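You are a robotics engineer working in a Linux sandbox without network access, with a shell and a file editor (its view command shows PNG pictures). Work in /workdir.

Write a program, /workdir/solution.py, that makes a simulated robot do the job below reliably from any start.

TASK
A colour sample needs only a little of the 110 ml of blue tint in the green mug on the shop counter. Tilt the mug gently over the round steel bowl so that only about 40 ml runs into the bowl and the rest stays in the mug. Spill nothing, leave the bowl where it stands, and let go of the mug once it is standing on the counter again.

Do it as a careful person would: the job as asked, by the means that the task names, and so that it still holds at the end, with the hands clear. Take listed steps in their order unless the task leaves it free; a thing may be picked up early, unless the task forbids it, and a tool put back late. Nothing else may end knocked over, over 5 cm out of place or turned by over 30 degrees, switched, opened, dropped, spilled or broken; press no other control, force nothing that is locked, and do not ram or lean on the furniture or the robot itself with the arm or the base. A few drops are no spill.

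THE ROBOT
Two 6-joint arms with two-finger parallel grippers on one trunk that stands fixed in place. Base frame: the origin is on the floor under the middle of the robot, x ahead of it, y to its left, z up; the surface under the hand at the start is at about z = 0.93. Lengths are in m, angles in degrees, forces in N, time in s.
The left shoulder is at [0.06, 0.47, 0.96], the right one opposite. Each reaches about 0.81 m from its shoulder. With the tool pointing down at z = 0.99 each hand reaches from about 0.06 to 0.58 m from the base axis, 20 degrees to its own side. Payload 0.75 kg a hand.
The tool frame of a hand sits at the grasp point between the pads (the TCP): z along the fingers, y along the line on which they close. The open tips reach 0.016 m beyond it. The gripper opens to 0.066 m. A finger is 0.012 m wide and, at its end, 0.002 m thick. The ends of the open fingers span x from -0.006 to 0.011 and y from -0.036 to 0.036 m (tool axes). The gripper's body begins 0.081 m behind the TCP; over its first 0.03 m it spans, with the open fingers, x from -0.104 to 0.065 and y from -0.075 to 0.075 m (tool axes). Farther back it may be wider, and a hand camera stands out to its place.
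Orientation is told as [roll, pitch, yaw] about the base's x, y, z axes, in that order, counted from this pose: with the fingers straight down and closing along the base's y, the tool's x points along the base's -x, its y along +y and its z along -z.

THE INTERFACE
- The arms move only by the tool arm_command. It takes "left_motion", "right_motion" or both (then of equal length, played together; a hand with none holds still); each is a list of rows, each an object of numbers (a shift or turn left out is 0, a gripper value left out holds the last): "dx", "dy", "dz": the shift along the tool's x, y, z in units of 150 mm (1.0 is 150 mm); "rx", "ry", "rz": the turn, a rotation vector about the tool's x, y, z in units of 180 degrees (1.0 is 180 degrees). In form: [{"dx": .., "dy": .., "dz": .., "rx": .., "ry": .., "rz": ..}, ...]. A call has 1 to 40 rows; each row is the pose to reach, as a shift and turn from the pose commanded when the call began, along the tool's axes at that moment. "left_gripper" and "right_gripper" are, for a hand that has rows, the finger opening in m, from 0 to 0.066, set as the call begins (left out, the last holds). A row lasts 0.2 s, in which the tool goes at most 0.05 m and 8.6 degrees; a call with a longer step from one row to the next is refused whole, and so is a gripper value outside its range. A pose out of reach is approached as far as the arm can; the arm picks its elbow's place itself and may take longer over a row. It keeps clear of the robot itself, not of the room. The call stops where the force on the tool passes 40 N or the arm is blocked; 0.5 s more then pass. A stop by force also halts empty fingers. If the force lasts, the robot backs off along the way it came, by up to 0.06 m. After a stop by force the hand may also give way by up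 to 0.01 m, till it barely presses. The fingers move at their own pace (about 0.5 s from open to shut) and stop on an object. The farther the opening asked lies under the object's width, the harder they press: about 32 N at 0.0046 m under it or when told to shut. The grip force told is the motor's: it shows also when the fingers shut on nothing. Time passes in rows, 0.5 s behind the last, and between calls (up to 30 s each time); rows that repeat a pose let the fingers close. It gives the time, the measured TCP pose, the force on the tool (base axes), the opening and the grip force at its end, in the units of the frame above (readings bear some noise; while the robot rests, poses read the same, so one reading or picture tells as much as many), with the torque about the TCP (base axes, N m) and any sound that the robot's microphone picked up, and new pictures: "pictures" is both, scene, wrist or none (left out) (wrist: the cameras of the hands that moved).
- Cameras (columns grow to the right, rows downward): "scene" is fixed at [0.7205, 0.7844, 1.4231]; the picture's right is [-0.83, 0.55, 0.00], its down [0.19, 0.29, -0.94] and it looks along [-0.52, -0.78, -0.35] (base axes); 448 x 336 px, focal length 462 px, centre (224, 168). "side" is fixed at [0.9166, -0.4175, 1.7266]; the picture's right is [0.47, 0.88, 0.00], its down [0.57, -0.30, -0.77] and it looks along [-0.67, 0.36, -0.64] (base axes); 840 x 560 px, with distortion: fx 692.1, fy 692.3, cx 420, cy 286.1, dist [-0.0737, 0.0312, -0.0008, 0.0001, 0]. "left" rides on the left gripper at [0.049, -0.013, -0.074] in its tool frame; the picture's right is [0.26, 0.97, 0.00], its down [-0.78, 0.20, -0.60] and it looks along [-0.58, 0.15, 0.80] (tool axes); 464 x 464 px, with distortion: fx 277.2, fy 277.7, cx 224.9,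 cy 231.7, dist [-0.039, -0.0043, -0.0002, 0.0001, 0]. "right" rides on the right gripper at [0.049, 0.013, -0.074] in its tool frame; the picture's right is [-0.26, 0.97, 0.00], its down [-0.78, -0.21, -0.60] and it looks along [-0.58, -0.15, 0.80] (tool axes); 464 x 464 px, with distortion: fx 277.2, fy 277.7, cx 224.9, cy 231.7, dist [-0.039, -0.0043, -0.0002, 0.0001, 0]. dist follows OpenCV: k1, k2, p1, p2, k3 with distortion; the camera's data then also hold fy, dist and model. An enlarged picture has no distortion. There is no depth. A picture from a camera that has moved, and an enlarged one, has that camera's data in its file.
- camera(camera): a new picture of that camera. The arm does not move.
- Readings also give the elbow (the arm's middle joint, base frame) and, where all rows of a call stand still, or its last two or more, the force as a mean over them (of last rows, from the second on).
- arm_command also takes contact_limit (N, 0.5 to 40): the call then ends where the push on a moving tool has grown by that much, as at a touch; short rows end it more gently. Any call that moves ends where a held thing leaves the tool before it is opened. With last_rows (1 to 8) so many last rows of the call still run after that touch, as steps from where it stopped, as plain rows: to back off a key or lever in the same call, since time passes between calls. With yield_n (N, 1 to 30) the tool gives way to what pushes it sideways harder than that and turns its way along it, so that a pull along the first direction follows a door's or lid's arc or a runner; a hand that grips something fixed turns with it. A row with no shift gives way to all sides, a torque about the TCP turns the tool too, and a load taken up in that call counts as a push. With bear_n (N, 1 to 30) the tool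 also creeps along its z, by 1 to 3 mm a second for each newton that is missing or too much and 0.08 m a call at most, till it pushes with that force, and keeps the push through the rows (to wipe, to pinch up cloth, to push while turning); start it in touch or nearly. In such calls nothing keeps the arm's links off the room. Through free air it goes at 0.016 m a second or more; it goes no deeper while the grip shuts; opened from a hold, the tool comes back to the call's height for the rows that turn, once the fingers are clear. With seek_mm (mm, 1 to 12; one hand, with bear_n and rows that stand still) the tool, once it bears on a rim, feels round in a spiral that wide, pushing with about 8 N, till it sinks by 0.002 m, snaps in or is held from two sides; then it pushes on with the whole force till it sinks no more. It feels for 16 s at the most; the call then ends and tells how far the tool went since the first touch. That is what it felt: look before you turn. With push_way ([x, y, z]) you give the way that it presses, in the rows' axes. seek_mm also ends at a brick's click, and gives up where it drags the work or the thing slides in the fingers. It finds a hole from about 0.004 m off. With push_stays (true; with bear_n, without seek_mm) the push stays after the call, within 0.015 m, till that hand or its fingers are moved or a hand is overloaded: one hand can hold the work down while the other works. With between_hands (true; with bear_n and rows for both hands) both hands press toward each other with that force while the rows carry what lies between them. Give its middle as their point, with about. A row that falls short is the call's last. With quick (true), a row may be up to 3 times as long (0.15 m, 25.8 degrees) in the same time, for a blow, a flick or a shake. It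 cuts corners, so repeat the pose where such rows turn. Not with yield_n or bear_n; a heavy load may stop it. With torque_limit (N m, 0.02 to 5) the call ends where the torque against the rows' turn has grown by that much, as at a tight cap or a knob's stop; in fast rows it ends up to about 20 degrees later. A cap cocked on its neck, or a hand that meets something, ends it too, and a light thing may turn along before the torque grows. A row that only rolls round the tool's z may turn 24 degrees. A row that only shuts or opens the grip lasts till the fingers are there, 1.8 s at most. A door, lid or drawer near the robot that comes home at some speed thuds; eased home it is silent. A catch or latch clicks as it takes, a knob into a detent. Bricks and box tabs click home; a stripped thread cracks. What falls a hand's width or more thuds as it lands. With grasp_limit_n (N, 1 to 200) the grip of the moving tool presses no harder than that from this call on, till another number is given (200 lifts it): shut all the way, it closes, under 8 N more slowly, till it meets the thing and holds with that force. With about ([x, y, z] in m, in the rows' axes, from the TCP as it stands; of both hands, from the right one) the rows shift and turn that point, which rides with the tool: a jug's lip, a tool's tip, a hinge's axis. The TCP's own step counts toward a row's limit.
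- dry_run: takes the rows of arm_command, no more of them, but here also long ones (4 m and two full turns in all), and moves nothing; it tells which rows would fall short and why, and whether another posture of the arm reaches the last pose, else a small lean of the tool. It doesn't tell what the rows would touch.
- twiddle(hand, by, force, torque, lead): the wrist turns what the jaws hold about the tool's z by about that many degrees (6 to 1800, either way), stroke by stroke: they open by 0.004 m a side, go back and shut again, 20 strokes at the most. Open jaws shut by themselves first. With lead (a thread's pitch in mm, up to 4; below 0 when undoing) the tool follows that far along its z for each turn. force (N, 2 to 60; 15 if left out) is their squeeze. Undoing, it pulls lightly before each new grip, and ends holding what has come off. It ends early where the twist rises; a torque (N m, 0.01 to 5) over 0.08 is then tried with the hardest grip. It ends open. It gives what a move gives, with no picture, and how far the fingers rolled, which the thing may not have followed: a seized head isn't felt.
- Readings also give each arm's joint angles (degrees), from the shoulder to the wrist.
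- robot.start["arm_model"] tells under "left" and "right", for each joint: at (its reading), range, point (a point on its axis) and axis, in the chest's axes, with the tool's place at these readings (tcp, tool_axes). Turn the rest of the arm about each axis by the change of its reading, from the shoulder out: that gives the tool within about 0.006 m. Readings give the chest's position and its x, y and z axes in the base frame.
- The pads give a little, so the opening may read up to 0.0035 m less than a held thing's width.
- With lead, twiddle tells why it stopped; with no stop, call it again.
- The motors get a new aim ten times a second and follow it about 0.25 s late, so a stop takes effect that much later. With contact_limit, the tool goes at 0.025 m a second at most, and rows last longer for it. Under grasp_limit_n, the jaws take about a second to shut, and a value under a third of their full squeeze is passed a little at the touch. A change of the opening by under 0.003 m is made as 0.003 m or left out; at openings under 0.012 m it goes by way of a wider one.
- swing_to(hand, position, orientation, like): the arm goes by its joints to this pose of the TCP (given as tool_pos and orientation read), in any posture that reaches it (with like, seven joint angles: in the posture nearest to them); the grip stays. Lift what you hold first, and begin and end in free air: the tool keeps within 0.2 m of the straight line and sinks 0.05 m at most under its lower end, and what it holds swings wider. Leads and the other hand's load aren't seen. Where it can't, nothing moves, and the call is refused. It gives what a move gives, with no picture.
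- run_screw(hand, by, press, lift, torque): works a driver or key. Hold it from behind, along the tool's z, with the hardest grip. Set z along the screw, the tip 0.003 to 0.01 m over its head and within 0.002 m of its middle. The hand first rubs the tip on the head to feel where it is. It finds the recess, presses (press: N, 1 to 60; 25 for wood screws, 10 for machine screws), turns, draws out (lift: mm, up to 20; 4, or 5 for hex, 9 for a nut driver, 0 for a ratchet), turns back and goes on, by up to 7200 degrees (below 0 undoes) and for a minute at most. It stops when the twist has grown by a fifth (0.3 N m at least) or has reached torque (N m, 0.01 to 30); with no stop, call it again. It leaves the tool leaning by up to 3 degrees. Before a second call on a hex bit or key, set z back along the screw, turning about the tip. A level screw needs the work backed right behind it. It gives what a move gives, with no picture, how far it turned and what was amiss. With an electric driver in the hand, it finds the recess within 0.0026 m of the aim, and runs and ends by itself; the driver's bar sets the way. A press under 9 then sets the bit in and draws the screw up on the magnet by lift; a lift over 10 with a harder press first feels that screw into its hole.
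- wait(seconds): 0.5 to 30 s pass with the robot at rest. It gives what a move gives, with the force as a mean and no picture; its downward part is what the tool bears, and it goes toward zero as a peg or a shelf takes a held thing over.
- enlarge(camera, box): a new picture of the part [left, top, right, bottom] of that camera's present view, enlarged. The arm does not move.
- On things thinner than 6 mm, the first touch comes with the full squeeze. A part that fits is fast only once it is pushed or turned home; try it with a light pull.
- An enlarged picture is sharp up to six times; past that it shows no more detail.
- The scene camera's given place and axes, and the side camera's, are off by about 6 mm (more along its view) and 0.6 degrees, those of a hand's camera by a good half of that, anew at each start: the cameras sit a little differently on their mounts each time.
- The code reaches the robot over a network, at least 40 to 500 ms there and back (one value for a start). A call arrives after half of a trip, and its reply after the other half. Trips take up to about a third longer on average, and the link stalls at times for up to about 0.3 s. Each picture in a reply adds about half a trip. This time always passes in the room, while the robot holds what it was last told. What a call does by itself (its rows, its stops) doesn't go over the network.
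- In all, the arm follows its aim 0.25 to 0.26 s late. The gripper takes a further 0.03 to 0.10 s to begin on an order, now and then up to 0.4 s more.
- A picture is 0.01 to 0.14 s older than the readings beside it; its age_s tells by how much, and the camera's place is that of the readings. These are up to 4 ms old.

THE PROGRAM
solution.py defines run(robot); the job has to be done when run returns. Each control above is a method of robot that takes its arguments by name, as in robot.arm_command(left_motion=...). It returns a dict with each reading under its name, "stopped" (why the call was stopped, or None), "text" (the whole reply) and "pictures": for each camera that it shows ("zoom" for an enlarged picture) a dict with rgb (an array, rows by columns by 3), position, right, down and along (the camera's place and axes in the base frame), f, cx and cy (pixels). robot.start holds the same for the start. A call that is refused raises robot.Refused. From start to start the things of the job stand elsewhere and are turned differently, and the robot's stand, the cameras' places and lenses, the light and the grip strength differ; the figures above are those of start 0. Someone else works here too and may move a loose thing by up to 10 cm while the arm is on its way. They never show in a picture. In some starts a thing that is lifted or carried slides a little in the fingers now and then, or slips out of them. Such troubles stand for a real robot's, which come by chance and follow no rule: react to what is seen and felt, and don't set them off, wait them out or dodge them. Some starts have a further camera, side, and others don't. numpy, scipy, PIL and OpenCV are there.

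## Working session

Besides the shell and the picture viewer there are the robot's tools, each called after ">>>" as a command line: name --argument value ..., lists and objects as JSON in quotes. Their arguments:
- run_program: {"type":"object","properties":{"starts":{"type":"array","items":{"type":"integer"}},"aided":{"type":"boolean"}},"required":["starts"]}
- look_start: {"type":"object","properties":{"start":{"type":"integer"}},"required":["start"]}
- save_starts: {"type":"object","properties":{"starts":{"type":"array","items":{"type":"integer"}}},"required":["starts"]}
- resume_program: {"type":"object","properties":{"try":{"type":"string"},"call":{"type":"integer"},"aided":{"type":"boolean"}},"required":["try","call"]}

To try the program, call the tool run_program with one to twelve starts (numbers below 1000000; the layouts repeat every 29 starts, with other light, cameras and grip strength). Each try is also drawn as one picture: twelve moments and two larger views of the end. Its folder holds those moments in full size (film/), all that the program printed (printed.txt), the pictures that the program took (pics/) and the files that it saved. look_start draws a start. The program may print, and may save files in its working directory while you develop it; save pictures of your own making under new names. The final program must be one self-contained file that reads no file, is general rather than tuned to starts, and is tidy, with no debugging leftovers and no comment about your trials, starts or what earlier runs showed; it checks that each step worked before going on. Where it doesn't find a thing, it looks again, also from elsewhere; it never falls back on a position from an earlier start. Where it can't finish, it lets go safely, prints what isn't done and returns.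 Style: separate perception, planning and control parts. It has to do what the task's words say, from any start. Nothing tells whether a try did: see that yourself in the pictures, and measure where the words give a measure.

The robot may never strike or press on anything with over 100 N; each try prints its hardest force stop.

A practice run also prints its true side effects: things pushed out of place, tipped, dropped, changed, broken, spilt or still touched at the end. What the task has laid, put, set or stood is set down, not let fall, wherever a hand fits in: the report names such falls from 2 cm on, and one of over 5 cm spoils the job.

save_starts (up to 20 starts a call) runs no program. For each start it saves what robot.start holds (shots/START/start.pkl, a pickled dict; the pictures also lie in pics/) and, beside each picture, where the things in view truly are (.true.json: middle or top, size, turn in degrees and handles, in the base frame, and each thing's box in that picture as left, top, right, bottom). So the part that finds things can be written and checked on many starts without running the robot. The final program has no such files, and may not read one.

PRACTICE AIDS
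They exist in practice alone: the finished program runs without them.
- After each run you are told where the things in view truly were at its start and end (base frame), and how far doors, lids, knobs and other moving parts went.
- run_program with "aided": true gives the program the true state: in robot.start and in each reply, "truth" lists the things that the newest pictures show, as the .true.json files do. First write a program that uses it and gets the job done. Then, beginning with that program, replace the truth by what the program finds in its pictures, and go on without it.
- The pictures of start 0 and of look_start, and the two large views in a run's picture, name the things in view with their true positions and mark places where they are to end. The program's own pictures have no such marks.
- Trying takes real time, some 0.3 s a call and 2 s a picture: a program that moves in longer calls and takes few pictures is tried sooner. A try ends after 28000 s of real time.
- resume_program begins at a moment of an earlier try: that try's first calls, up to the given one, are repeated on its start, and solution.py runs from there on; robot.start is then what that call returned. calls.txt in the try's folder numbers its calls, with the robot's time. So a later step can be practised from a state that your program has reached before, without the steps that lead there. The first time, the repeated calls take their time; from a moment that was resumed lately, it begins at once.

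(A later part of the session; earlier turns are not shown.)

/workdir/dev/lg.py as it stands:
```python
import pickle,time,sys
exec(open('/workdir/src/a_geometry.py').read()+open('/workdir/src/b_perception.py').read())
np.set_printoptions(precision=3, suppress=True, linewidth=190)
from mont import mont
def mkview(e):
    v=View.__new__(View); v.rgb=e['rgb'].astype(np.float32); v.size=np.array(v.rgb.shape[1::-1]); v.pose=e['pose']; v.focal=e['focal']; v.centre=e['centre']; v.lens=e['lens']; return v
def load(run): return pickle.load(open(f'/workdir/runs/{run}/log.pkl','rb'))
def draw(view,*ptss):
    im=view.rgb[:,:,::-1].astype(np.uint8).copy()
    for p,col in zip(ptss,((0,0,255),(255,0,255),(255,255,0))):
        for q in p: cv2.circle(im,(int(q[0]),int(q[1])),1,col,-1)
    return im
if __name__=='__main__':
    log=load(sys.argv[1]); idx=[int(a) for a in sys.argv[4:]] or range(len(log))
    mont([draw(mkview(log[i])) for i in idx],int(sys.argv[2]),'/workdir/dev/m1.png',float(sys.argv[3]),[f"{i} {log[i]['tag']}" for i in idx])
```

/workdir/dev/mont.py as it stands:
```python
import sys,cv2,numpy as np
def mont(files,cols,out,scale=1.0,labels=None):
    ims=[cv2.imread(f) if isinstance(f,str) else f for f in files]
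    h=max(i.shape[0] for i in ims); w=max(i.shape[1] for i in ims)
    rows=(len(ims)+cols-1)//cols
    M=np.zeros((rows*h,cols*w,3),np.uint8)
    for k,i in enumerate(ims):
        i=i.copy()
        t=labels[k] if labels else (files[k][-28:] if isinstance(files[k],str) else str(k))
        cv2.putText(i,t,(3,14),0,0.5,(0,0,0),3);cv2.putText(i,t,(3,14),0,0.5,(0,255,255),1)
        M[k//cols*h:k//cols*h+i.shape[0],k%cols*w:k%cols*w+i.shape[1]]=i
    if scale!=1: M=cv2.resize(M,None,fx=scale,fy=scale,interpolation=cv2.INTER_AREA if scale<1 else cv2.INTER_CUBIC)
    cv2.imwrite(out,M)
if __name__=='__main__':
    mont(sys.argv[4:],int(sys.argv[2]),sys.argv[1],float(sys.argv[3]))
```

>>> run_program --starts '[1,3,7,8,13,16,21,26]' --aided true

```text
start 1: the program ran to its end; ended at 20 s after 15 calls; force stops 0; side effects: none; picture: runs/010_start1/film.png
truly, at the start (base frame, m): mug middle [0.407, 0.217, 0.977], turned 71.0 degrees; cleaner bowl middle [0.38, -0.138, 0.965], turned 128.0 degrees; button blank middle [0.563, -0.46, 0.937], turned 0.0 degrees; button blank middle [0.563, -0.4, 0.937], turned 0.0 degrees; coat button middle [0.56, -0.59, 0.937], turned 0.0 degrees; blank dish middle [0.585, -0.425, 0.941], turned 90.0 degrees; coat button middle [0.56, -0.63, 0.937], turned 0.0 degrees; leather disc middle [0.606, -0.46, 0.935], turned 0.0 degrees; leather disc middle [0.606, -0.4, 0.935], turned 0.0 degrees; coat button middle [0.56, -0.67, 0.937], turned 0.0 degrees; coat button middle [0.61, -0.59, 0.937], turned 0.0 degrees; wool cone middle [0.632, 0.215, 0.99], turned 0.0 degrees; button dish middle [0.585, -0.65, 0.941], turned 90.0 degrees; wool cone middle [0.632, 0.1, 0.99], turned 0.0 degrees; coat button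 middle [0.61, -0.63, 0.937], turned 0.0 degrees; coat button middle [0.56, -0.71, 0.937], turned 0.0 degrees
truly, at the end (base frame, m): mug middle [0.407, 0.217, 0.977], turned 71.0 degrees; cleaner bowl middle [0.38, -0.138, 0.965], turned 128.0 degrees; wool cone middle [0.632, 0.215, 0.99], turned 0.0 degrees; wool cone middle [0.632, 0.1, 0.99], turned 0.0 degrees; ribbon reel middle [0.632, 0.36, 0.944], turned 0.0 degrees; brass eyelet middle [0.585, -0.078, 0.936], turned 0.0 degrees; ribbon meter crank middle [0.729, 0.335, 0.98], turned to -0.0 degrees (shut 0.0, open 360.0); ribbon reel middle [0.632, 0.475, 0.944], turned 0.0 degrees; eyelet dish middle [0.585, -0.1, 0.941], turned 90.0 degrees; wool winder crank middle [0.735, 0.01, 0.985], turned to -0.0 degrees (shut 0.0, open 360.0); brass eyelet middle [0.585, -0.124, 0.936], turned 0.0 degrees
truly, parts that move: ribbon meter crank turns from 0 (shut) to 360 (open) degrees: -0 at the start, -0 to -0 on the way, -0 at the end; wool winder crank turns from 0 (shut) to 360 (open) degrees: -0 at the start, -0 to -0 on the way, -0 at the end

start 3: the program ran to its end; ended at 22 s after 15 calls; force stops 0; side effects: none; picture: runs/010_start3/film.png
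truly, at the start (base frame, m): mug middle [0.475, 0.125, 0.977], turned -31.0 degrees; cleaner bowl middle [0.392, -0.089, 0.965], turned -124.0 degrees; button blank middle [0.613, -0.45, 0.937], turned 0.0 degrees; button blank middle [0.613, -0.51, 0.937], turned 0.0 degrees; ribbon reel middle [0.625, 0.498, 0.944], turned 0.0 degrees; ribbon reel middle [0.625, 0.383, 0.944], turned 0.0 degrees; blank dish middle [0.635, -0.475, 0.941], turned 90.0 degrees; coat button middle [0.61, -0.64, 0.937], turned 0.0 degrees; leather disc middle [0.656, -0.45, 0.935], turned 0.0 degrees; leather disc middle [0.656, -0.51, 0.935], turned 0.0 degrees; leather luggage tag middle [0.62, -0.295, 0.931], turned 90.0 degrees; wool cone middle [0.625, 0.238, 0.99], turned 0.0 degrees; coat button middle [0.61, -0.68, 0.937], turned 0.0 degrees
truly, at the end (base frame, m): mug middle [0.475, 0.125, 0.977], turned -31.0 degrees; cleaner bowl middle [0.392, -0.089, 0.965], turned -124.0 degrees; wool cone middle [0.625, 0.123, 0.99], turned 0.0 degrees; wool cone middle [0.625, 0.238, 0.99], turned 0.0 degrees; ribbon reel middle [0.625, 0.383, 0.944], turned 0.0 degrees; brass eyelet middle [0.635, -0.128, 0.936], turned 0.0 degrees; ribbon meter crank middle [0.779, 0.285, 0.98], turned to -0.0 degrees (shut 0.0, open 360.0); eyelet dish middle [0.635, -0.15, 0.941], turned 90.0 degrees; wool winder crank middle [0.785, -0.04, 0.985], turned to -0.0 degrees (shut 0.0, open 360.0); brass eyelet middle [0.635, -0.174, 0.936], turned 0.0 degrees; ribbon reel middle [0.625, 0.498, 0.944], turned 0.0 degrees
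truly, parts that move: ribbon meter crank turns from 0 (shut) to 360 (open) degrees: -0 at the start, -0 to -0 on the way, -0 at the end; wool winder crank turns from 0 (shut) to 360 (open) degrees: -0 at the start, -0 to -0 on the way, -0 at the end

start 7: the program ran to its end; ended at 24 s after 15 calls; force stops 0; side effects: none; picture: runs/010_start7/film.png
truly, at the start (base frame, m): mug middle [0.512, 0.189, 0.977], turned 84.0 degrees; cleaner bowl middle [0.436, -0.102, 0.965], turned -34.0 degrees; coat button middle [0.66, -0.49, 0.937], turned 0.0 degrees; coat button middle [0.66, -0.53, 0.937], turned 0.0 degrees; ribbon reel middle [0.675, 0.516, 0.944], turned 0.0 degrees; coat button middle [0.66, -0.57, 0.937], turned 0.0 degrees; ribbon reel middle [0.675, 0.401, 0.944], turned 0.0 degrees; button blank middle [0.663, -0.36, 0.937], turned 0.0 degrees; coat button middle [0.66, -0.61, 0.937], turned 0.0 degrees
truly, at the end (base frame, m): mug middle [0.512, 0.189, 0.977], turned 84.0 degrees; cleaner bowl middle [0.436, -0.102, 0.965], turned -34.0 degrees; wool cone middle [0.675, 0.141, 0.99], turned 0.0 degrees; wool cone middle [0.675, 0.256, 0.99], turned 0.0 degrees; brass eyelet middle [0.685, 0.022, 0.936], turned 0.0 degrees; eyelet dish middle [0.685, 0.0, 0.941], turned 90.0 degrees; brass eyelet middle [0.685, -0.024, 0.936], turned 0.0 degrees; ribbon reel middle [0.675, 0.401, 0.944], turned 0.0 degrees; wool winder crank middle [0.835, 0.11, 0.985], turned to -0.0 degrees (shut 0.0, open 360.0); leather luggage tag middle [0.67, -0.145, 0.931], turned 90.0 degrees; ribbon reel middle [0.675, 0.516, 0.944], turned 0.0 degrees; wool winder turntable middle [0.905, 0.135, 1.012], turned to -0.0 degrees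 (shut 0.0, open 360.0)
truly, parts that move: wool winder crank turns from 0 (shut) to 360 (open) degrees: -0 at the start, -0 to -0 on the way, -0 at the end; wool winder turntable turns from 0 (shut) to 360 (open) degrees: -0 at the start, -0 to -0 on the way, -0 at the end

start 8: the program ran to its end; ended at 22 s after 15 calls; force stops 0; side effects: none; picture: runs/010_start8/film.png
truly, at the start (base frame, m): mug middle [0.384, 0.174, 0.977], turned -103.0 degrees; cleaner bowl middle [0.314, -0.211, 0.965], turned -93.0 degrees; button blank middle [0.563, -0.45, 0.937], turned 0.0 degrees; button blank middle [0.563, -0.51, 0.937], turned 0.0 degrees; ribbon reel middle [0.575, 0.477, 0.944], turned 0.0 degrees; blank dish middle [0.585, -0.475, 0.941], turned 90.0 degrees; ribbon reel middle [0.575, 0.362, 0.944], turned 0.0 degrees; leather disc middle [0.606, -0.45, 0.935], turned 0.0 degrees; coat button middle [0.56, -0.64, 0.937], turned 0.0 degrees; leather disc middle [0.606, -0.51, 0.935], turned 0.0 degrees; leather luggage tag middle [0.57, -0.295, 0.931], turned 90.0 degrees; coat button middle [0.56, -0.68, 0.937], turned 0.0 degrees; wool cone middle [0.575, 0.217, 0.99], turned 0.0 degrees; coat button middle [0.61, -0.64, 0.937], turned 0.0 degrees; coat button middle [0.56, -0.72, 0.937], turned 0.0 degrees; button dish middle [0.585, -0.7, 0.941], turned 90.0 degrees
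truly, at the end (base frame, m): mug middle [0.384, 0.174, 0.977], turned -103.0 degrees; cleaner bowl middle [0.314, -0.211, 0.965], turned -93.0 degrees; wool cone middle [0.575, 0.217, 0.99], turned 0.0 degrees; wool cone middle [0.575, 0.102, 0.99], turned 0.0 degrees; ribbon reel middle [0.575, 0.362, 0.944], turned 0.0 degrees; ribbon reel middle [0.575, 0.477, 0.944], turned 0.0 degrees; ribbon meter crank middle [0.729, 0.285, 0.98], turned to -0.0 degrees (shut 0.0, open 360.0)
truly, parts that move: ribbon meter crank turns from 0 (shut) to 360 (open) degrees: -0 at the start, -0 to -0 on the way, -0 at the end

start 13: the program ran to its end; ended at 21 s after 15 calls; force stops 0; side effects: none; picture: runs/010_start13/film.png
truly, at the start (base frame, m): mug middle [0.375, 0.067, 0.977], turned -169.0 degrees; cleaner bowl middle [0.307, -0.056, 0.965], turned 89.0 degrees; ribbon reel middle [0.543, 0.475, 0.944], turned 0.0 degrees; ribbon reel middle [0.543, 0.36, 0.944], turned 0.0 degrees; button blank middle [0.563, -0.46, 0.937], turned 0.0 degrees; button blank middle [0.563, -0.4, 0.937], turned 0.0 degrees; coat button middle [0.56, -0.59, 0.937], turned 0.0 degrees; blank dish middle [0.585, -0.425, 0.941], turned 90.0 degrees; coat button middle [0.56, -0.63, 0.937], turned 0.0 degrees; leather disc middle [0.606, -0.46, 0.935], turned 0.0 degrees; leather disc middle [0.606, -0.4, 0.935], turned 0.0 degrees; coat button middle [0.56, -0.67, 0.937], turned 0.0 degrees; wool cone middle [0.543, 0.215, 0.99], turned 0.0 degrees; coat button middle [0.61, -0.59, 0.937], turned 0.0 degrees; button dish middle [0.585, -0.65, 0.941], turned 90.0 degrees; coat button middle [0.61, -0.63, 0.937], turned 0.0 degrees
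truly, at the end (base frame, m): mug middle [0.375, 0.067, 0.977], turned -169.0 degrees; cleaner bowl middle [0.307, -0.056, 0.965], turned 89.0 degrees; wool cone middle [0.543, 0.1, 0.99], turned 0.0 degrees; wool cone middle [0.543, 0.215, 0.99], turned 0.0 degrees; brass eyelet middle [0.585, -0.078, 0.936], turned 0.0 degrees; eyelet dish middle [0.585, -0.1, 0.941], turned 90.0 degrees; brass eyelet middle [0.585, -0.124, 0.936], turned 0.0 degrees; ribbon reel middle [0.543, 0.36, 0.944], turned 0.0 degrees; wool winder crank middle [0.735, 0.01, 0.985], turned to -0.0 degrees (shut 0.0, open 360.0); leather luggage tag middle [0.57, -0.245, 0.931], turned 90.0 degrees; wool winder turntable middle [0.805, 0.035, 1.012], turned to -0.0 degrees (shut 0.0, open 360.0)
truly, parts that move: wool winder crank turns from 0 (shut) to 360 (open) degrees: -0 at the start, -0 to -0 on the way, -0 at the end; wool winder turntable turns from 0 (shut) to 360 (open) degrees: -0 at the start, -0 to -0 on the way, -0 at the end

start 16: the program ran to its end; ended at 21 s after 15 calls; force stops 0; side effects: none; picture: runs/010_start16/film.png
truly, at the start (base frame, m): mug middle [0.332, 0.042, 0.977], turned -42.0 degrees; cleaner bowl middle [0.302, -0.202, 0.965], turned 171.0 degrees; ribbon reel middle [0.531, 0.475, 0.944], turned 0.0 degrees; ribbon reel middle [0.531, 0.36, 0.944], turned 0.0 degrees; wool cone middle [0.531, 0.215, 0.99], turned 0.0 degrees; leather luggage tag middle [0.57, -0.245, 0.931], turned 90.0 degrees; brass eyelet middle [0.585, -0.124, 0.936], turned 0.0 degrees; eyelet dish middle [0.585, -0.1, 0.941], turned 90.0 degrees; brass eyelet middle [0.585, -0.078, 0.936], turned 0.0 degrees; button blank middle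 [0.563, -0.4, 0.937], turned 0.0 degrees
truly, at the end (base frame, m): mug middle [0.332, 0.042, 0.977], turned -42.0 degrees; cleaner bowl middle [0.302, -0.202, 0.965], turned 171.0 degrees; wool cone middle [0.531, 0.1, 0.99], turned 0.0 degrees; wool cone middle [0.531, 0.215, 0.99], turned 0.0 degrees; brass eyelet middle [0.585, -0.078, 0.936], turned 0.0 degrees; eyelet dish middle [0.585, -0.1, 0.941], turned 90.0 degrees; brass eyelet middle [0.585, -0.124, 0.936], turned 0.0 degrees; ribbon reel middle [0.531, 0.36, 0.944], turned 0.0 degrees

start 21: the program ran to its end; ended at 23 s after 15 calls; force stops 0; side effects: none; picture: runs/010_start21/film.png
truly, at the start (base frame, m): mug middle [0.495, 0.131, 0.977], turned -172.0 degrees; cleaner bowl middle [0.464, -0.108, 0.965], turned 130.0 degrees; ribbon reel middle [0.632, 0.46, 0.944], turned 0.0 degrees; wool cone middle [0.632, 0.315, 0.99], turned 0.0 degrees; ribbon reel middle [0.632, 0.575, 0.944], turned 0.0 degrees; coat button middle [0.66, -0.49, 0.937], turned 0.0 degrees; coat button middle [0.66, -0.53, 0.937], turned 0.0 degrees; coat button middle [0.66, -0.57, 0.937], turned 0.0 degrees; button blank middle [0.663, -0.36, 0.937], turned 0.0 degrees; coat button middle [0.66, -0.61, 0.937], turned 0.0 degrees
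truly, at the end (base frame, m): mug middle [0.495, 0.131, 0.977], turned -172.0 degrees; cleaner bowl middle [0.464, -0.108, 0.965], turned 130.0 degrees; wool cone middle [0.632, 0.2, 0.99], turned 0.0 degrees; wool cone middle [0.632, 0.315, 0.99], turned 0.0 degrees; brass eyelet middle [0.685, 0.022, 0.936], turned 0.0 degrees; eyelet dish middle [0.685, 0.0, 0.941], turned 90.0 degrees; brass eyelet middle [0.685, -0.024, 0.936], turned 0.0 degrees; ribbon reel middle [0.632, 0.46, 0.944], turned 0.0 degrees; wool winder crank middle [0.835, 0.11, 0.985], turned to -0.0 degrees (shut 0.0, open 360.0); leather luggage tag middle [0.67, -0.145, 0.931], turned 90.0 degrees; wool winder turntable middle [0.905, 0.135, 1.012], turned to -0.0 degrees (shut 0.0, open 360.0)
truly, parts that move: wool winder crank turns from 0 (shut) to 360 (open) degrees: -0 at the start, -0 to -0 on the way, -0 at the end; wool winder turntable turns from 0 (shut) to 360 (open) degrees: -0 at the start, -0 to -0 on the way, -0 at the end

start 26: the program ran to its end; ended at 18 s after 15 calls; force stops 0; side effects: none; picture: runs/010_start26/film.png
truly, at the start (base frame, m): mug middle [0.439, 0.321, 0.977], turned -74.0 degrees; cleaner bowl middle [0.435, -0.165, 0.965], turned 33.0 degrees; button blank middle [0.613, -0.46, 0.937], turned 0.0 degrees; button blank middle [0.613, -0.4, 0.937], turned 0.0 degrees; coat button middle [0.61, -0.59, 0.937], turned 0.0 degrees; wool cone middle [0.625, 0.219, 0.99], turned 0.0 degrees; blank dish middle [0.635, -0.425, 0.941], turned 90.0 degrees; coat button middle [0.61, -0.63, 0.937], turned 0.0 degrees; leather disc middle [0.656, -0.46, 0.935], turned 0.0 degrees; leather disc middle [0.656, -0.4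, 0.935], turned 0.0 degrees; wool cone middle [0.625, 0.334, 0.99], turned 0.0 degrees; coat button middle [0.61, -0.67, 0.937], turned 0.0 degrees; coat button middle [0.66, -0.59, 0.937], turned 0.0 degrees; button dish middle [0.635, -0.65, 0.941], turned 90.0 degrees
truly, at the end (base frame, m): mug middle [0.439, 0.321, 0.977], turned -74.0 degrees; cleaner bowl middle [0.435, -0.165, 0.965], turned 33.0 degrees; wool cone middle [0.625, 0.334, 0.99], turned 0.0 degrees; wool cone middle [0.625, 0.219, 0.99], turned 0.0 degrees; ribbon reel middle [0.625, 0.479, 0.944], turned 0.0 degrees; ribbon reel middle [0.625, 0.594, 0.944], turned 0.0 degrees; ribbon meter crank middle [0.779, 0.335, 0.98], turned to -0.0 degrees (shut 0.0, open 360.0)
truly, parts that move: ribbon meter crank turns from 0 (shut) to 360 (open) degrees: -0 at the start, -0 to -0 on the way, -0 at the end
```

```bash
cd /workdir/dev; cat > v5.py <<'E'
from lg import *
ims=[];lab=[]
for s in (1,7,8,16):
    for e in load(f'010_start{s}'):
        v=mkview(e); ims.append(draw(v)); lab.append(f"{s} {e['side']} {e['tag']}")
mont(ims,9,'m1.png',.47,lab)
E
python3 v5.py
```

```text
(no output)
```

View /workdir/dev/m1.png

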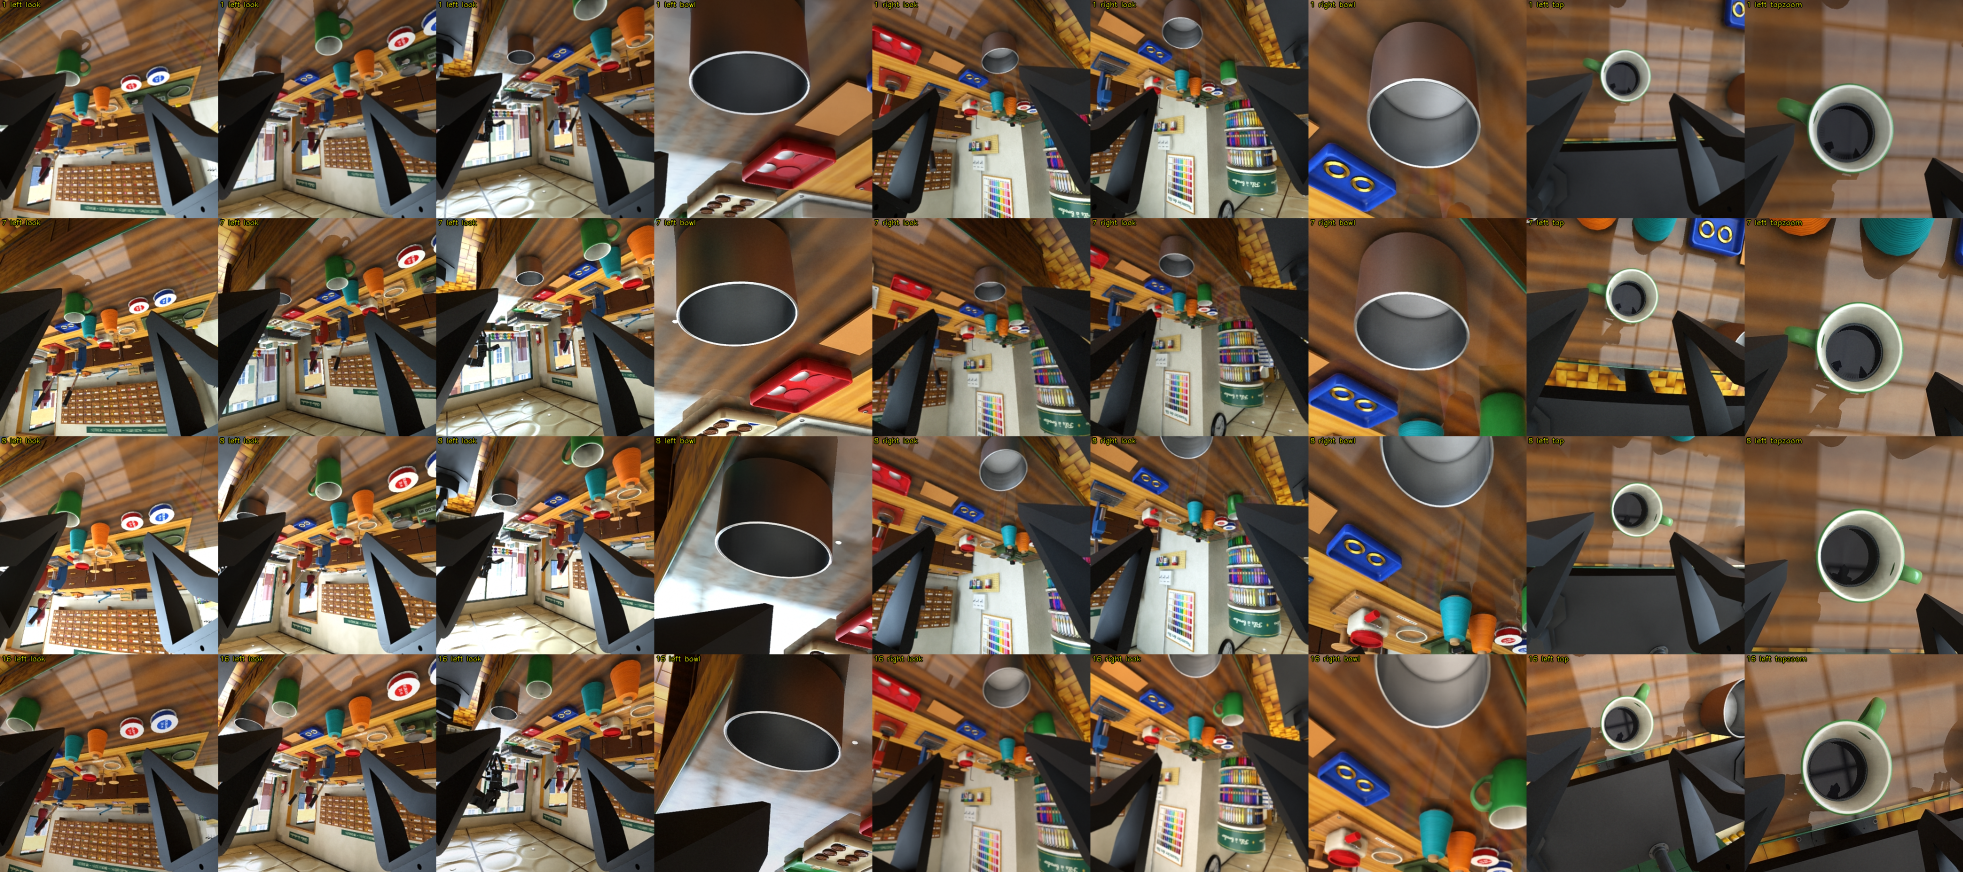

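```bash
cd /workdir; ls; ls runs dev src; wc -l src/*; cat src/a_geometry.py
```

```text
dev
pics
runs
shots
solution.py
src
start0
dev:
cal1.pkl
cal1.py
cal2.py
cal3.py
cal4.py
cfg.py
e1.py
e2.py
e3.py
e4.py
e5.py
e6.py
e7.py
fing.py
fit0.py
lg.py
m1.png
m2.png
m3.png
mont.py
p1.py
pe.py
pe2.py
pe3.py
pe4.py
rect.py
src_old
t1.py
t2.py
t3.py
t4.py
t5.py
t6.py
t7.py
t8.py
tint.py
truth.py
v1.py
v2.py
v3.py
v4.py
v5.py
xlib.py

runs:
003_start0
004_start10
004_start6
005_start18
006_start26
007_start0
007_start22
007_start4
008_start6
009_start10
009_start14
009_start15
009_start5
009_start6
010_start1
010_start13
010_start16
010_start21
010_start26
010_start3
010_start7
010_start8

src:
a_geometry.py
b_perception.py
c_planning.py
d_control.py
  153 src/a_geometry.py
  221 src/b_perception.py
  243 src/c_planning.py
  117 src/d_control.py
  734 total
"""Pour about 40 ml of tint from the green mug into the steel bowl.

The hand cameras find both vessels.  One hand pinches the mug's wall, tilts it
over the bowl in small steps and reads what is left from the tint's edge inside
the mug, while the other hand's camera checks the lip against the bowl.  If no
arm can both reach the mug and pour, the mug is first stood nearer to the bowl.

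Lengths are in metres, angles in degrees, volumes in millilitres.  A pose is a
4 x 4 matrix; a vessel's frame lies in the middle of its rim, with z up its axis.
"""
from dataclasses import dataclass, replace

import cv2
import numpy as np
from scipy.ndimage import gaussian_filter1d, maximum_filter1d
from scipy.optimize import brentq, least_squares
from scipy.spatial.transform import Rotation

DOSE = 40.0
COUNTER_Z = 0.93

MUG_HEIGHT = 0.095
MUG_RADIUS = 0.039
MUG_RIM_RADIUS = 0.0373       # where the green glaze meets the white lining
MUG_OVAL = (0.0002, -53.0)    # how much wider the rim is on its long axis, and that axis from the handle
MUG_BORE = 0.03345            # inner radius
MUG_DEPTH = 0.0872            # from the rim to the inner bottom
HANDLE_REACH = 0.077
BOWL_HEIGHT = 0.07
BOWL_RADIUS = 0.06

UP = np.array([0.0, 0.0, 1.0])
HANDLE_LINE = np.array([[0.048, 0, -0.016], [0.058, 0, -0.02], [0.066, 0, -0.03], [0.071, 0, -0.045],
                        [0.066, 0, -0.06], [0.058, 0, -0.07]])


class Trouble(Exception):
    """A step did not work."""


# --------------------------------------------------------------------------
# Geometry
# --------------------------------------------------------------------------

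def wrap(angle):
    return (angle + 180.0) % 360.0 - 180.0


def unit(vector):
    return vector / np.linalg.norm(vector, axis=-1, keepdims=True)


def bearing(vector):
    return np.degrees(np.arctan2(vector[..., 1], vector[..., 0]))


def angle_between(a, b):
    return np.degrees(np.arccos(np.clip(np.sum(unit(a) * unit(b), axis=-1), -1, 1)))


def level(angle):
    """The horizontal unit vector with this bearing."""
    angle = np.radians(angle)
    return np.stack([np.cos(angle), np.sin(angle), np.zeros_like(angle)], axis=-1)


def shift(offset):
    offset = np.asarray(offset, float)
    pose = np.tile(np.eye(4), offset.shape[:-1] + (1, 1))
    pose[..., :3, 3] = offset
    return pose


def turn(axis, angle):
    """The pose turned about the axis 'x', 'y' or 'z'; the angle may be an array."""
    angle = np.radians(np.asarray(angle, float))
    i, j = {"x": (1, 2), "y": (2, 0), "z": (0, 1)}[axis]
    pose = np.tile(np.eye(4), angle.shape + (1, 1))
    pose[..., i, i] = pose[..., j, j] = np.cos(angle)
    pose[..., j, i] = np.sin(angle)
    pose[..., i, j] = -np.sin(angle)
    return pose


def frame(origin, z_axis, x_hint):
    pose = shift(origin)
    x_axis = unit(x_hint - z_axis * (x_hint @ z_axis))
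    pose[:3, :3] = np.column_stack([x_axis, np.cross(z_axis, x_axis), z_axis])
    return pose


def transform(pose, points):
    return points @ np.swapaxes(pose[..., :3, :3], -1, -2) + pose[..., None, :3, 3]


def circle(radius, count, height=0.0):
    return radius * level(np.linspace(0, 360, count, endpoint=False)) + height * UP


def nudged(pose, values):
    """The pose shifted along its own axes by three values, and leaned about its x and y by two more."""
    return pose @ shift(values[:3]) @ turn("x", values[3]) @ turn("y", values[4])


def pose_from_reading(reading, side):
    pose = shift(reading[side + "_tool_pos"])
    pose[:3, :3] = Rotation.from_euler("xyz", reading[side + "_orientation"], degrees=True).as_matrix()
    return pose @ turn("y", 180)


class Kinematics:
    """Waist, shoulder, elbow and a spherical wrist; elbow up, wrist bent down."""

    MOVING = [0, 1, 3, 4, 5, 6]

    def __init__(self, start, side):
        model = start["arm_model"][side]
        shoulder, elbow, wrist = np.array(model["point"])[[1, 3, 5]]
        self.shoulder = shoulder + np.array(start["chest position"])
        self.upper_arm = np.linalg.norm(elbow - shoulder)
        self.forearm = np.linalg.norm(wrist - elbow)
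        self.hand = np.linalg.norm(np.array(model["tcp"]) - wrist)
        self.sign = np.sign(model["axis"][0][2])
        outward = level(self.sign * model["at"][0])
        self.crook = np.degrees(np.arctan2((elbow - shoulder) @ outward, (elbow - shoulder)[2])) - model["at"][1]
        self.low, self.high = (np.array(model["range"])[self.MOVING] + [6.0, -6.0]).T
        self.low[2] = 40.0      # a straighter elbow reads joint friction as a collision
        self.low[4] = 14.0      # a straighter wrist is singular

    def pose(self, joints):
        q = np.moveaxis(np.asarray(joints, float), -1, 0)
        return (shift(self.shoulder) @ turn("z", self.sign * q[0])
                @ turn("y", q[1] + self.crook) @ shift(self.upper_arm * UP)
                @ turn("y", q[2] - self.crook) @ shift(self.forearm * UP)
                @ turn("z", self.sign * q[3]) @ turn("y", q[4])
                @ turn("z", self.sign * q[5]) @ shift(self.hand * UP))

    def joints(self, pose):
        wrist = pose[..., :3, 3] - self.hand * pose[..., :3, 2] - self.shoulder
        a, b = self.upper_arm, self.forearm
        span = np.clip(np.linalg.norm(wrist, axis=-1), 0.05, a + b - 1e-6)
        waist, slope = bearing(wrist), angle_between(wrist, UP)
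        upper = slope - np.degrees(np.arccos((a * a + span ** 2 - b * b) / (2 * a * span))) - self.crook
        fore = slope + np.degrees(np.arccos((b * b + span ** 2 - a * a) / (2 * b * span)))
        rest = turn("y", -fore) @ turn("z", -waist) @ pose
        roll = np.degrees(np.arctan2(rest[..., 2, 1], -rest[..., 2, 0]))
        return np.stack([self.sign * waist, upper, fore - upper, self.sign * bearing(rest[..., :3, 2]),
                         angle_between(rest[..., :3, 2], UP), self.sign * roll], axis=-1)

    def margin(self, poses):
        """Least distance from a joint limit along paths of poses; below 0 is out of reach."""
        joints = np.unwrap(self.joints(poses), period=360, axis=-2)
        return np.minimum(joints - self.low, self.high - joints).min(axis=(-1, -2))
```

```bash
cd /workdir; cat src/b_perception.py
```

```text
# --------------------------------------------------------------------------
# Perception
# --------------------------------------------------------------------------

# Corners of a finger's outline in the tool frame, y counted from its pad.
FINGER_OUTLINE = np.array([[0.0131, 0.0149, -0.010], [0.0092, -0.0003, 0.0158],
                           [-0.0008, -0.0006, 0.0151], [-0.0173, 0.004, -0.030]])


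class View:
    """A picture with its camera."""

    def __init__(self, picture):
        self.rgb = np.asarray(picture["rgb"], np.float32)
        self.size = np.array(self.rgb.shape[1::-1])
        self.pose = frame(picture["position"], unit(np.array(picture["along"])), np.array(picture["right"]))
        self.focal = np.array([picture["f"], picture.get("fy") or picture["f"]])
        self.centre = np.array([picture["cx"], picture["cy"]])
        self.lens = np.zeros(5) if picture.get("dist") is None else np.array(picture["dist"])

    @property
    def position(self):
        return self.pose[:3, 3]

    def distort(self, ideal):
        x, y = ideal[..., 0], ideal[..., 1]
        k1, k2, p1, p2, k3 = self.lens
        r2 = np.minimum(x * x + y * y, 2.0)
        gain = 1 + r2 * (k1 + r2 * (k2 + r2 * k3))
        return np.stack([x * gain + 2 * p1 * x * y + p2 * (r2 + 2 * x * x),
                         y * gain + 2 * p2 * x * y + p1 * (r2 + 2 * y * y)], axis=-1)

    def project(self, points):
        local = (points - self.position) @ self.pose[:3, :3]
        return self.distort(local[..., :2] / np.maximum(local[..., 2:], 1e-3)) * self.focal + self.centre

    def rays(self, pixels):
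        ideal = seen = (pixels - self.centre) / self.focal
        for _ in range(6):
            ideal = ideal + seen - self.distort(ideal)
        return unit(np.concatenate([ideal, np.ones_like(ideal[..., :1])], axis=-1) @ self.pose[:3, :3].T)

    def on_plane(self, rays, point, normal):
        return self.position + rays * ((point - self.position) @ normal / (rays @ normal))[..., None]

    def scale(self, point):
        """Pixels per metre at that point."""
        return self.focal[0] / max((point - self.position) @ self.pose[:3, 2], 1e-3)

    def shows(self, pixels):
        return np.all((pixels > 2) & (pixels < self.size - 3), axis=-1)


def sample(image, pixels):
    grid = pixels.reshape(len(pixels), -1, 2).astype(np.float32) - 0.5
    values = cv2.remap(image, grid[..., 0], grid[..., 1], cv2.INTER_LINEAR, borderMode=cv2.BORDER_REPLICATE)
    return values.reshape(pixels.shape[:-1] + image.shape[2:])


def gradients(image, blur):
    smooth = cv2.GaussianBlur(image, (0, 0), blur)
    return cv2.Sobel(smooth, cv2.CV_32F, 1, 0) / 8, cv2.Sobel(smooth, cv2.CV_32F, 0, 1) / 8


def outward_normals(loop):
    """Of a closed curve of pixels that runs along the first axis."""
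    along = np.roll(loop, -1, axis=0) - np.roll(loop, 1, axis=0)
    normals = unit(along[..., ::-1] * [1, -1] + 1e-9)
    return normals * np.sign(np.sum((loop - loop.mean(axis=0)) * normals, axis=(0, -1)))[..., None]


def find_edges(view, image, pixels, normals, reach, order=1, share=1.0):
    """Along each normal, a rise (order 1) or a ridge (order 2), and its strength.

    Of those with at least `share` of the strongest one's strength, the outermost is taken.
    """
    steps = np.arange(-reach - 4, reach + 4.01, 0.5)
    profiles = sample(image, pixels[:, None] + steps[:, None] * normals[:, None])
    response = gaussian_filter1d(profiles, 2, axis=1, order=order) * (2 if order == 1 else -4)
    peaks = response * ((response == maximum_filter1d(response, 3, axis=1)) & (np.abs(steps) <= reach))
    best = len(steps) - 1 - (peaks >= share * peaks.max(axis=1, keepdims=True))[:, ::-1].argmax(axis=1)
    before, peak, after = (response[np.arange(len(best)), np.clip(best + k, 0, len(steps) - 1)] for k in (-1, 0, 1))
    between = np.clip(0.25 * (before - after) / np.minimum(before - 2 * peak + after, -1e-9), -0.5, 0.5)
    found = pixels + (steps[best] + between)[:, None] * normals
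    return found, peaks[np.arange(len(best)), best] * view.shows(found)


def camera_offset(view, tool, opening):
    """How far a hand camera truly is from its given place, in its own axes, told by the fingers' outline."""
    points, ahead = [], []
    for side in (-1, 1):
        corners = (FINGER_OUTLINE + [0, opening / 2, 0]) * [1, side, 1]
        for first, second, count in zip(corners, corners[1:], (10, 5, 10)):
            points.append(first + np.linspace(0.15, 0.85, count)[:, None] * (second - first))
            ahead.append(points[-1] + 0.01 * (second - first))
    points, ahead = transform(tool, np.vstack(points)), transform(tool, np.vstack(ahead))
    along = unit(view.project(ahead) - view.project(points))[:, None]
    best, fit = np.zeros(3), 0.0
    for step, count, blur in ((0.001, 9, 2.0), (0.0003, 5, 1.0)):
        offsets = best + np.mgrid[(slice(-count, count + 1),) * 3].reshape(3, -1).T * step * [1, 1, 1.8]
        pixels = view.project(points - (offsets @ view.pose[:3, :3].T)[:, None])
        dx, dy = (sample(slope, pixels) for slope in gradients(np.log(view.rgb + 20), blur))
        across = np.abs(dx * along[..., 1] - dy * along[..., 0]).max(axis=-1)
        lengthwise = np.abs(dx * along[..., 0] + dy * along[..., 1]).max(axis=-1)
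        edge = np.maximum(across - 2 * lengthwise, 0)
        scores = (edge / (edge + 0.04)).mean(axis=1)
        best, fit = offsets[scores.argmax()], scores.max()
    return best if fit > 0.4 else None


def fit_curves(view, curves, finders, sways, reach):
    """Fit closed curves to edges that lie up to `reach` pixels off.

    `curves` gives their points for a vector of values, which are expected within `sways` of zero.
    Returns the values and, for each curve, the share of it that was seen.
    """
    sways, values = np.array(sways), np.zeros(len(sways))
    for search in np.geomspace(max(reach, 6), 2.5, 4):
        matches = []
        for points, finder in zip(curves(values), finders):
            pixels = view.project(points)
            normals = outward_normals(pixels)
            found, good = finder(view, points, pixels, normals, search)
            if good.sum() < 12:
                return values, [0.0] * len(finders)
            matches.append((good, found[good], normals[good]))
        spread = max(search / 6, 0.4)

        def misses(trial):
            return [np.sum((view.project(points[good]) - found) * normals, axis=1)
                    for points, (good, found, normals) in zip(curves(trial), matches)]

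        def residuals(trial):
            off = np.concatenate(misses(trial)) / spread
            return np.concatenate([np.sign(off) * np.sqrt(np.log1p(off ** 2)), 2 * trial / sways])

        values = least_squares(residuals, values, x_scale=sways, method="lm").x
    return values, [np.sum(np.abs(off) < 0.9) / len(match[0]) for off, match in zip(misses(values), matches)]


def greenness(view):
    red, green, blue = np.moveaxis(view.rgb, -1, 0)
    return (green - (red + blue) / 2) / (cv2.GaussianBlur(green, (0, 0), 3) + 25)


def mug_edges(view, points, pixels, normals, reach):
    """Where the white lining meets the green glaze."""
    found, strength = find_edges(view, greenness(view), pixels, normals, reach)
    lining = sample(view.rgb, found - 2.5 * normals)
    return found, (strength > 0.025) & (lining.min(axis=1) > 0.62 * lining.max(axis=1)) & (lining.max(axis=1) > 40)


def mug_rim(mug):
    ring = circle(1.0, 200)
    radius = MUG_RIM_RADIUS + MUG_OVAL[0] * np.cos(np.radians(2 * (bearing(ring) - MUG_OVAL[1])))
    return transform(mug, ring * radius[:, None])


def fit_mug(view, guess, reach, sway):
    """The mug's pose, up to `reach` from the guess and leaning by about `sway`, and the share of the rim seen."""
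    values, (seen,) = fit_curves(view, lambda trial: [mug_rim(nudged(guess, trial))], [mug_edges],
                                 [0.05] * 3 + [sway] * 2, reach * view.scale(guess[:3, 3]))
    return nudged(guess, values), seen


def tint_edge(mug, up, depth):
    """Where a surface with the normal `up`, which cuts the mug's axis at this depth, meets the wall."""
    ring = circle(MUG_BORE, 240)
    slope = up @ mug[:3, :3]
    return transform(mug, ring - (np.asarray(depth)[..., None] + ring @ slope / slope[2])[..., None] * UP)


def tint_volume(depth, tilt):
    across = np.linspace(-0.995, 0.995, 200)
    column = MUG_DEPTH - depth + across * MUG_BORE * np.tan(np.radians(tilt))
    return 1e6 * np.pi * MUG_BORE ** 2 * np.average(column.clip(0), weights=np.sqrt(1 - across ** 2))


def shows_inside(view, mug, points):
    """Whether points of the inner wall show through the mug's mouth."""
    centre, axis = mug[:3, 3], mug[:3, 2]
    mouth = np.linalg.norm(view.on_plane(points - view.position, centre, axis) - centre, axis=-1)
    return (mouth < MUG_BORE - 0.001) & (np.abs((centre - points) @ axis - MUG_DEPTH / 2) < MUG_DEPTH / 2 - 0.004)


@dataclass
class Gauge:
    """What one picture tells of the mug and its contents."""
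    mug: np.ndarray
    up: np.ndarray
    volume: float
    seen: float


def fit_tint(view, mug, up=None, sway=2.0):
    """Measure the tint in a mug whose rim was found; without `up`, the mug stands.  None if no edge shows."""
    shade = view.rgb[..., :2].mean(axis=2) - 0.5 * view.rgb[..., 2]
    depths = np.arange(0.03, 0.15, 0.0005)
    points = tint_edge(mug, mug[:3, 2] if up is None else up, depths).swapaxes(0, 1)
    pixels = view.project(points)
    normals = outward_normals(pixels)
    dx, dy = (sample(slope, pixels) for slope in gradients(np.log(shade.clip(0) + 8), 2.5))
    rise = dx * normals[..., 0] + dy * normals[..., 1] - 2 * np.abs(dx * normals[..., 1] - dy * normals[..., 0])
    depth = depths[(rise.clip(0, 0.1) * shows_inside(view, mug, points)).sum(axis=0).argmax()]

    def tint_edges(view, points, pixels, normals, reach):
        found, strength = find_edges(view, shade, pixels, normals, reach, share=0.4)
        darker = sample(shade, found - 3 * normals) < 0.85 * sample(shade, found + 3 * normals)
        return found, (strength > 1) & darker & shows_inside(view, mug, points)

    def state(values):
        pose = nudged(mug, values)
        normal = pose[:3, 2] if up is None else (turn("x", values[6]) @ turn("y", values[7]))[:3, :3] @ up
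        return pose, normal, depth + values[5]

    values, seen = fit_curves(view, lambda trial: [mug_rim(state(trial)[0]), tint_edge(*state(trial))],
                              [mug_edges, tint_edges], [0.05] * 3 + [5.0] * 2 + [0.05] + [sway] * 2, 12)
    pose, normal, depth = state(values)
    return Gauge(pose, normal, tint_volume(depth, angle_between(normal, pose[:3, 2])), seen[1]) if seen[1] > 0.08 else None
```

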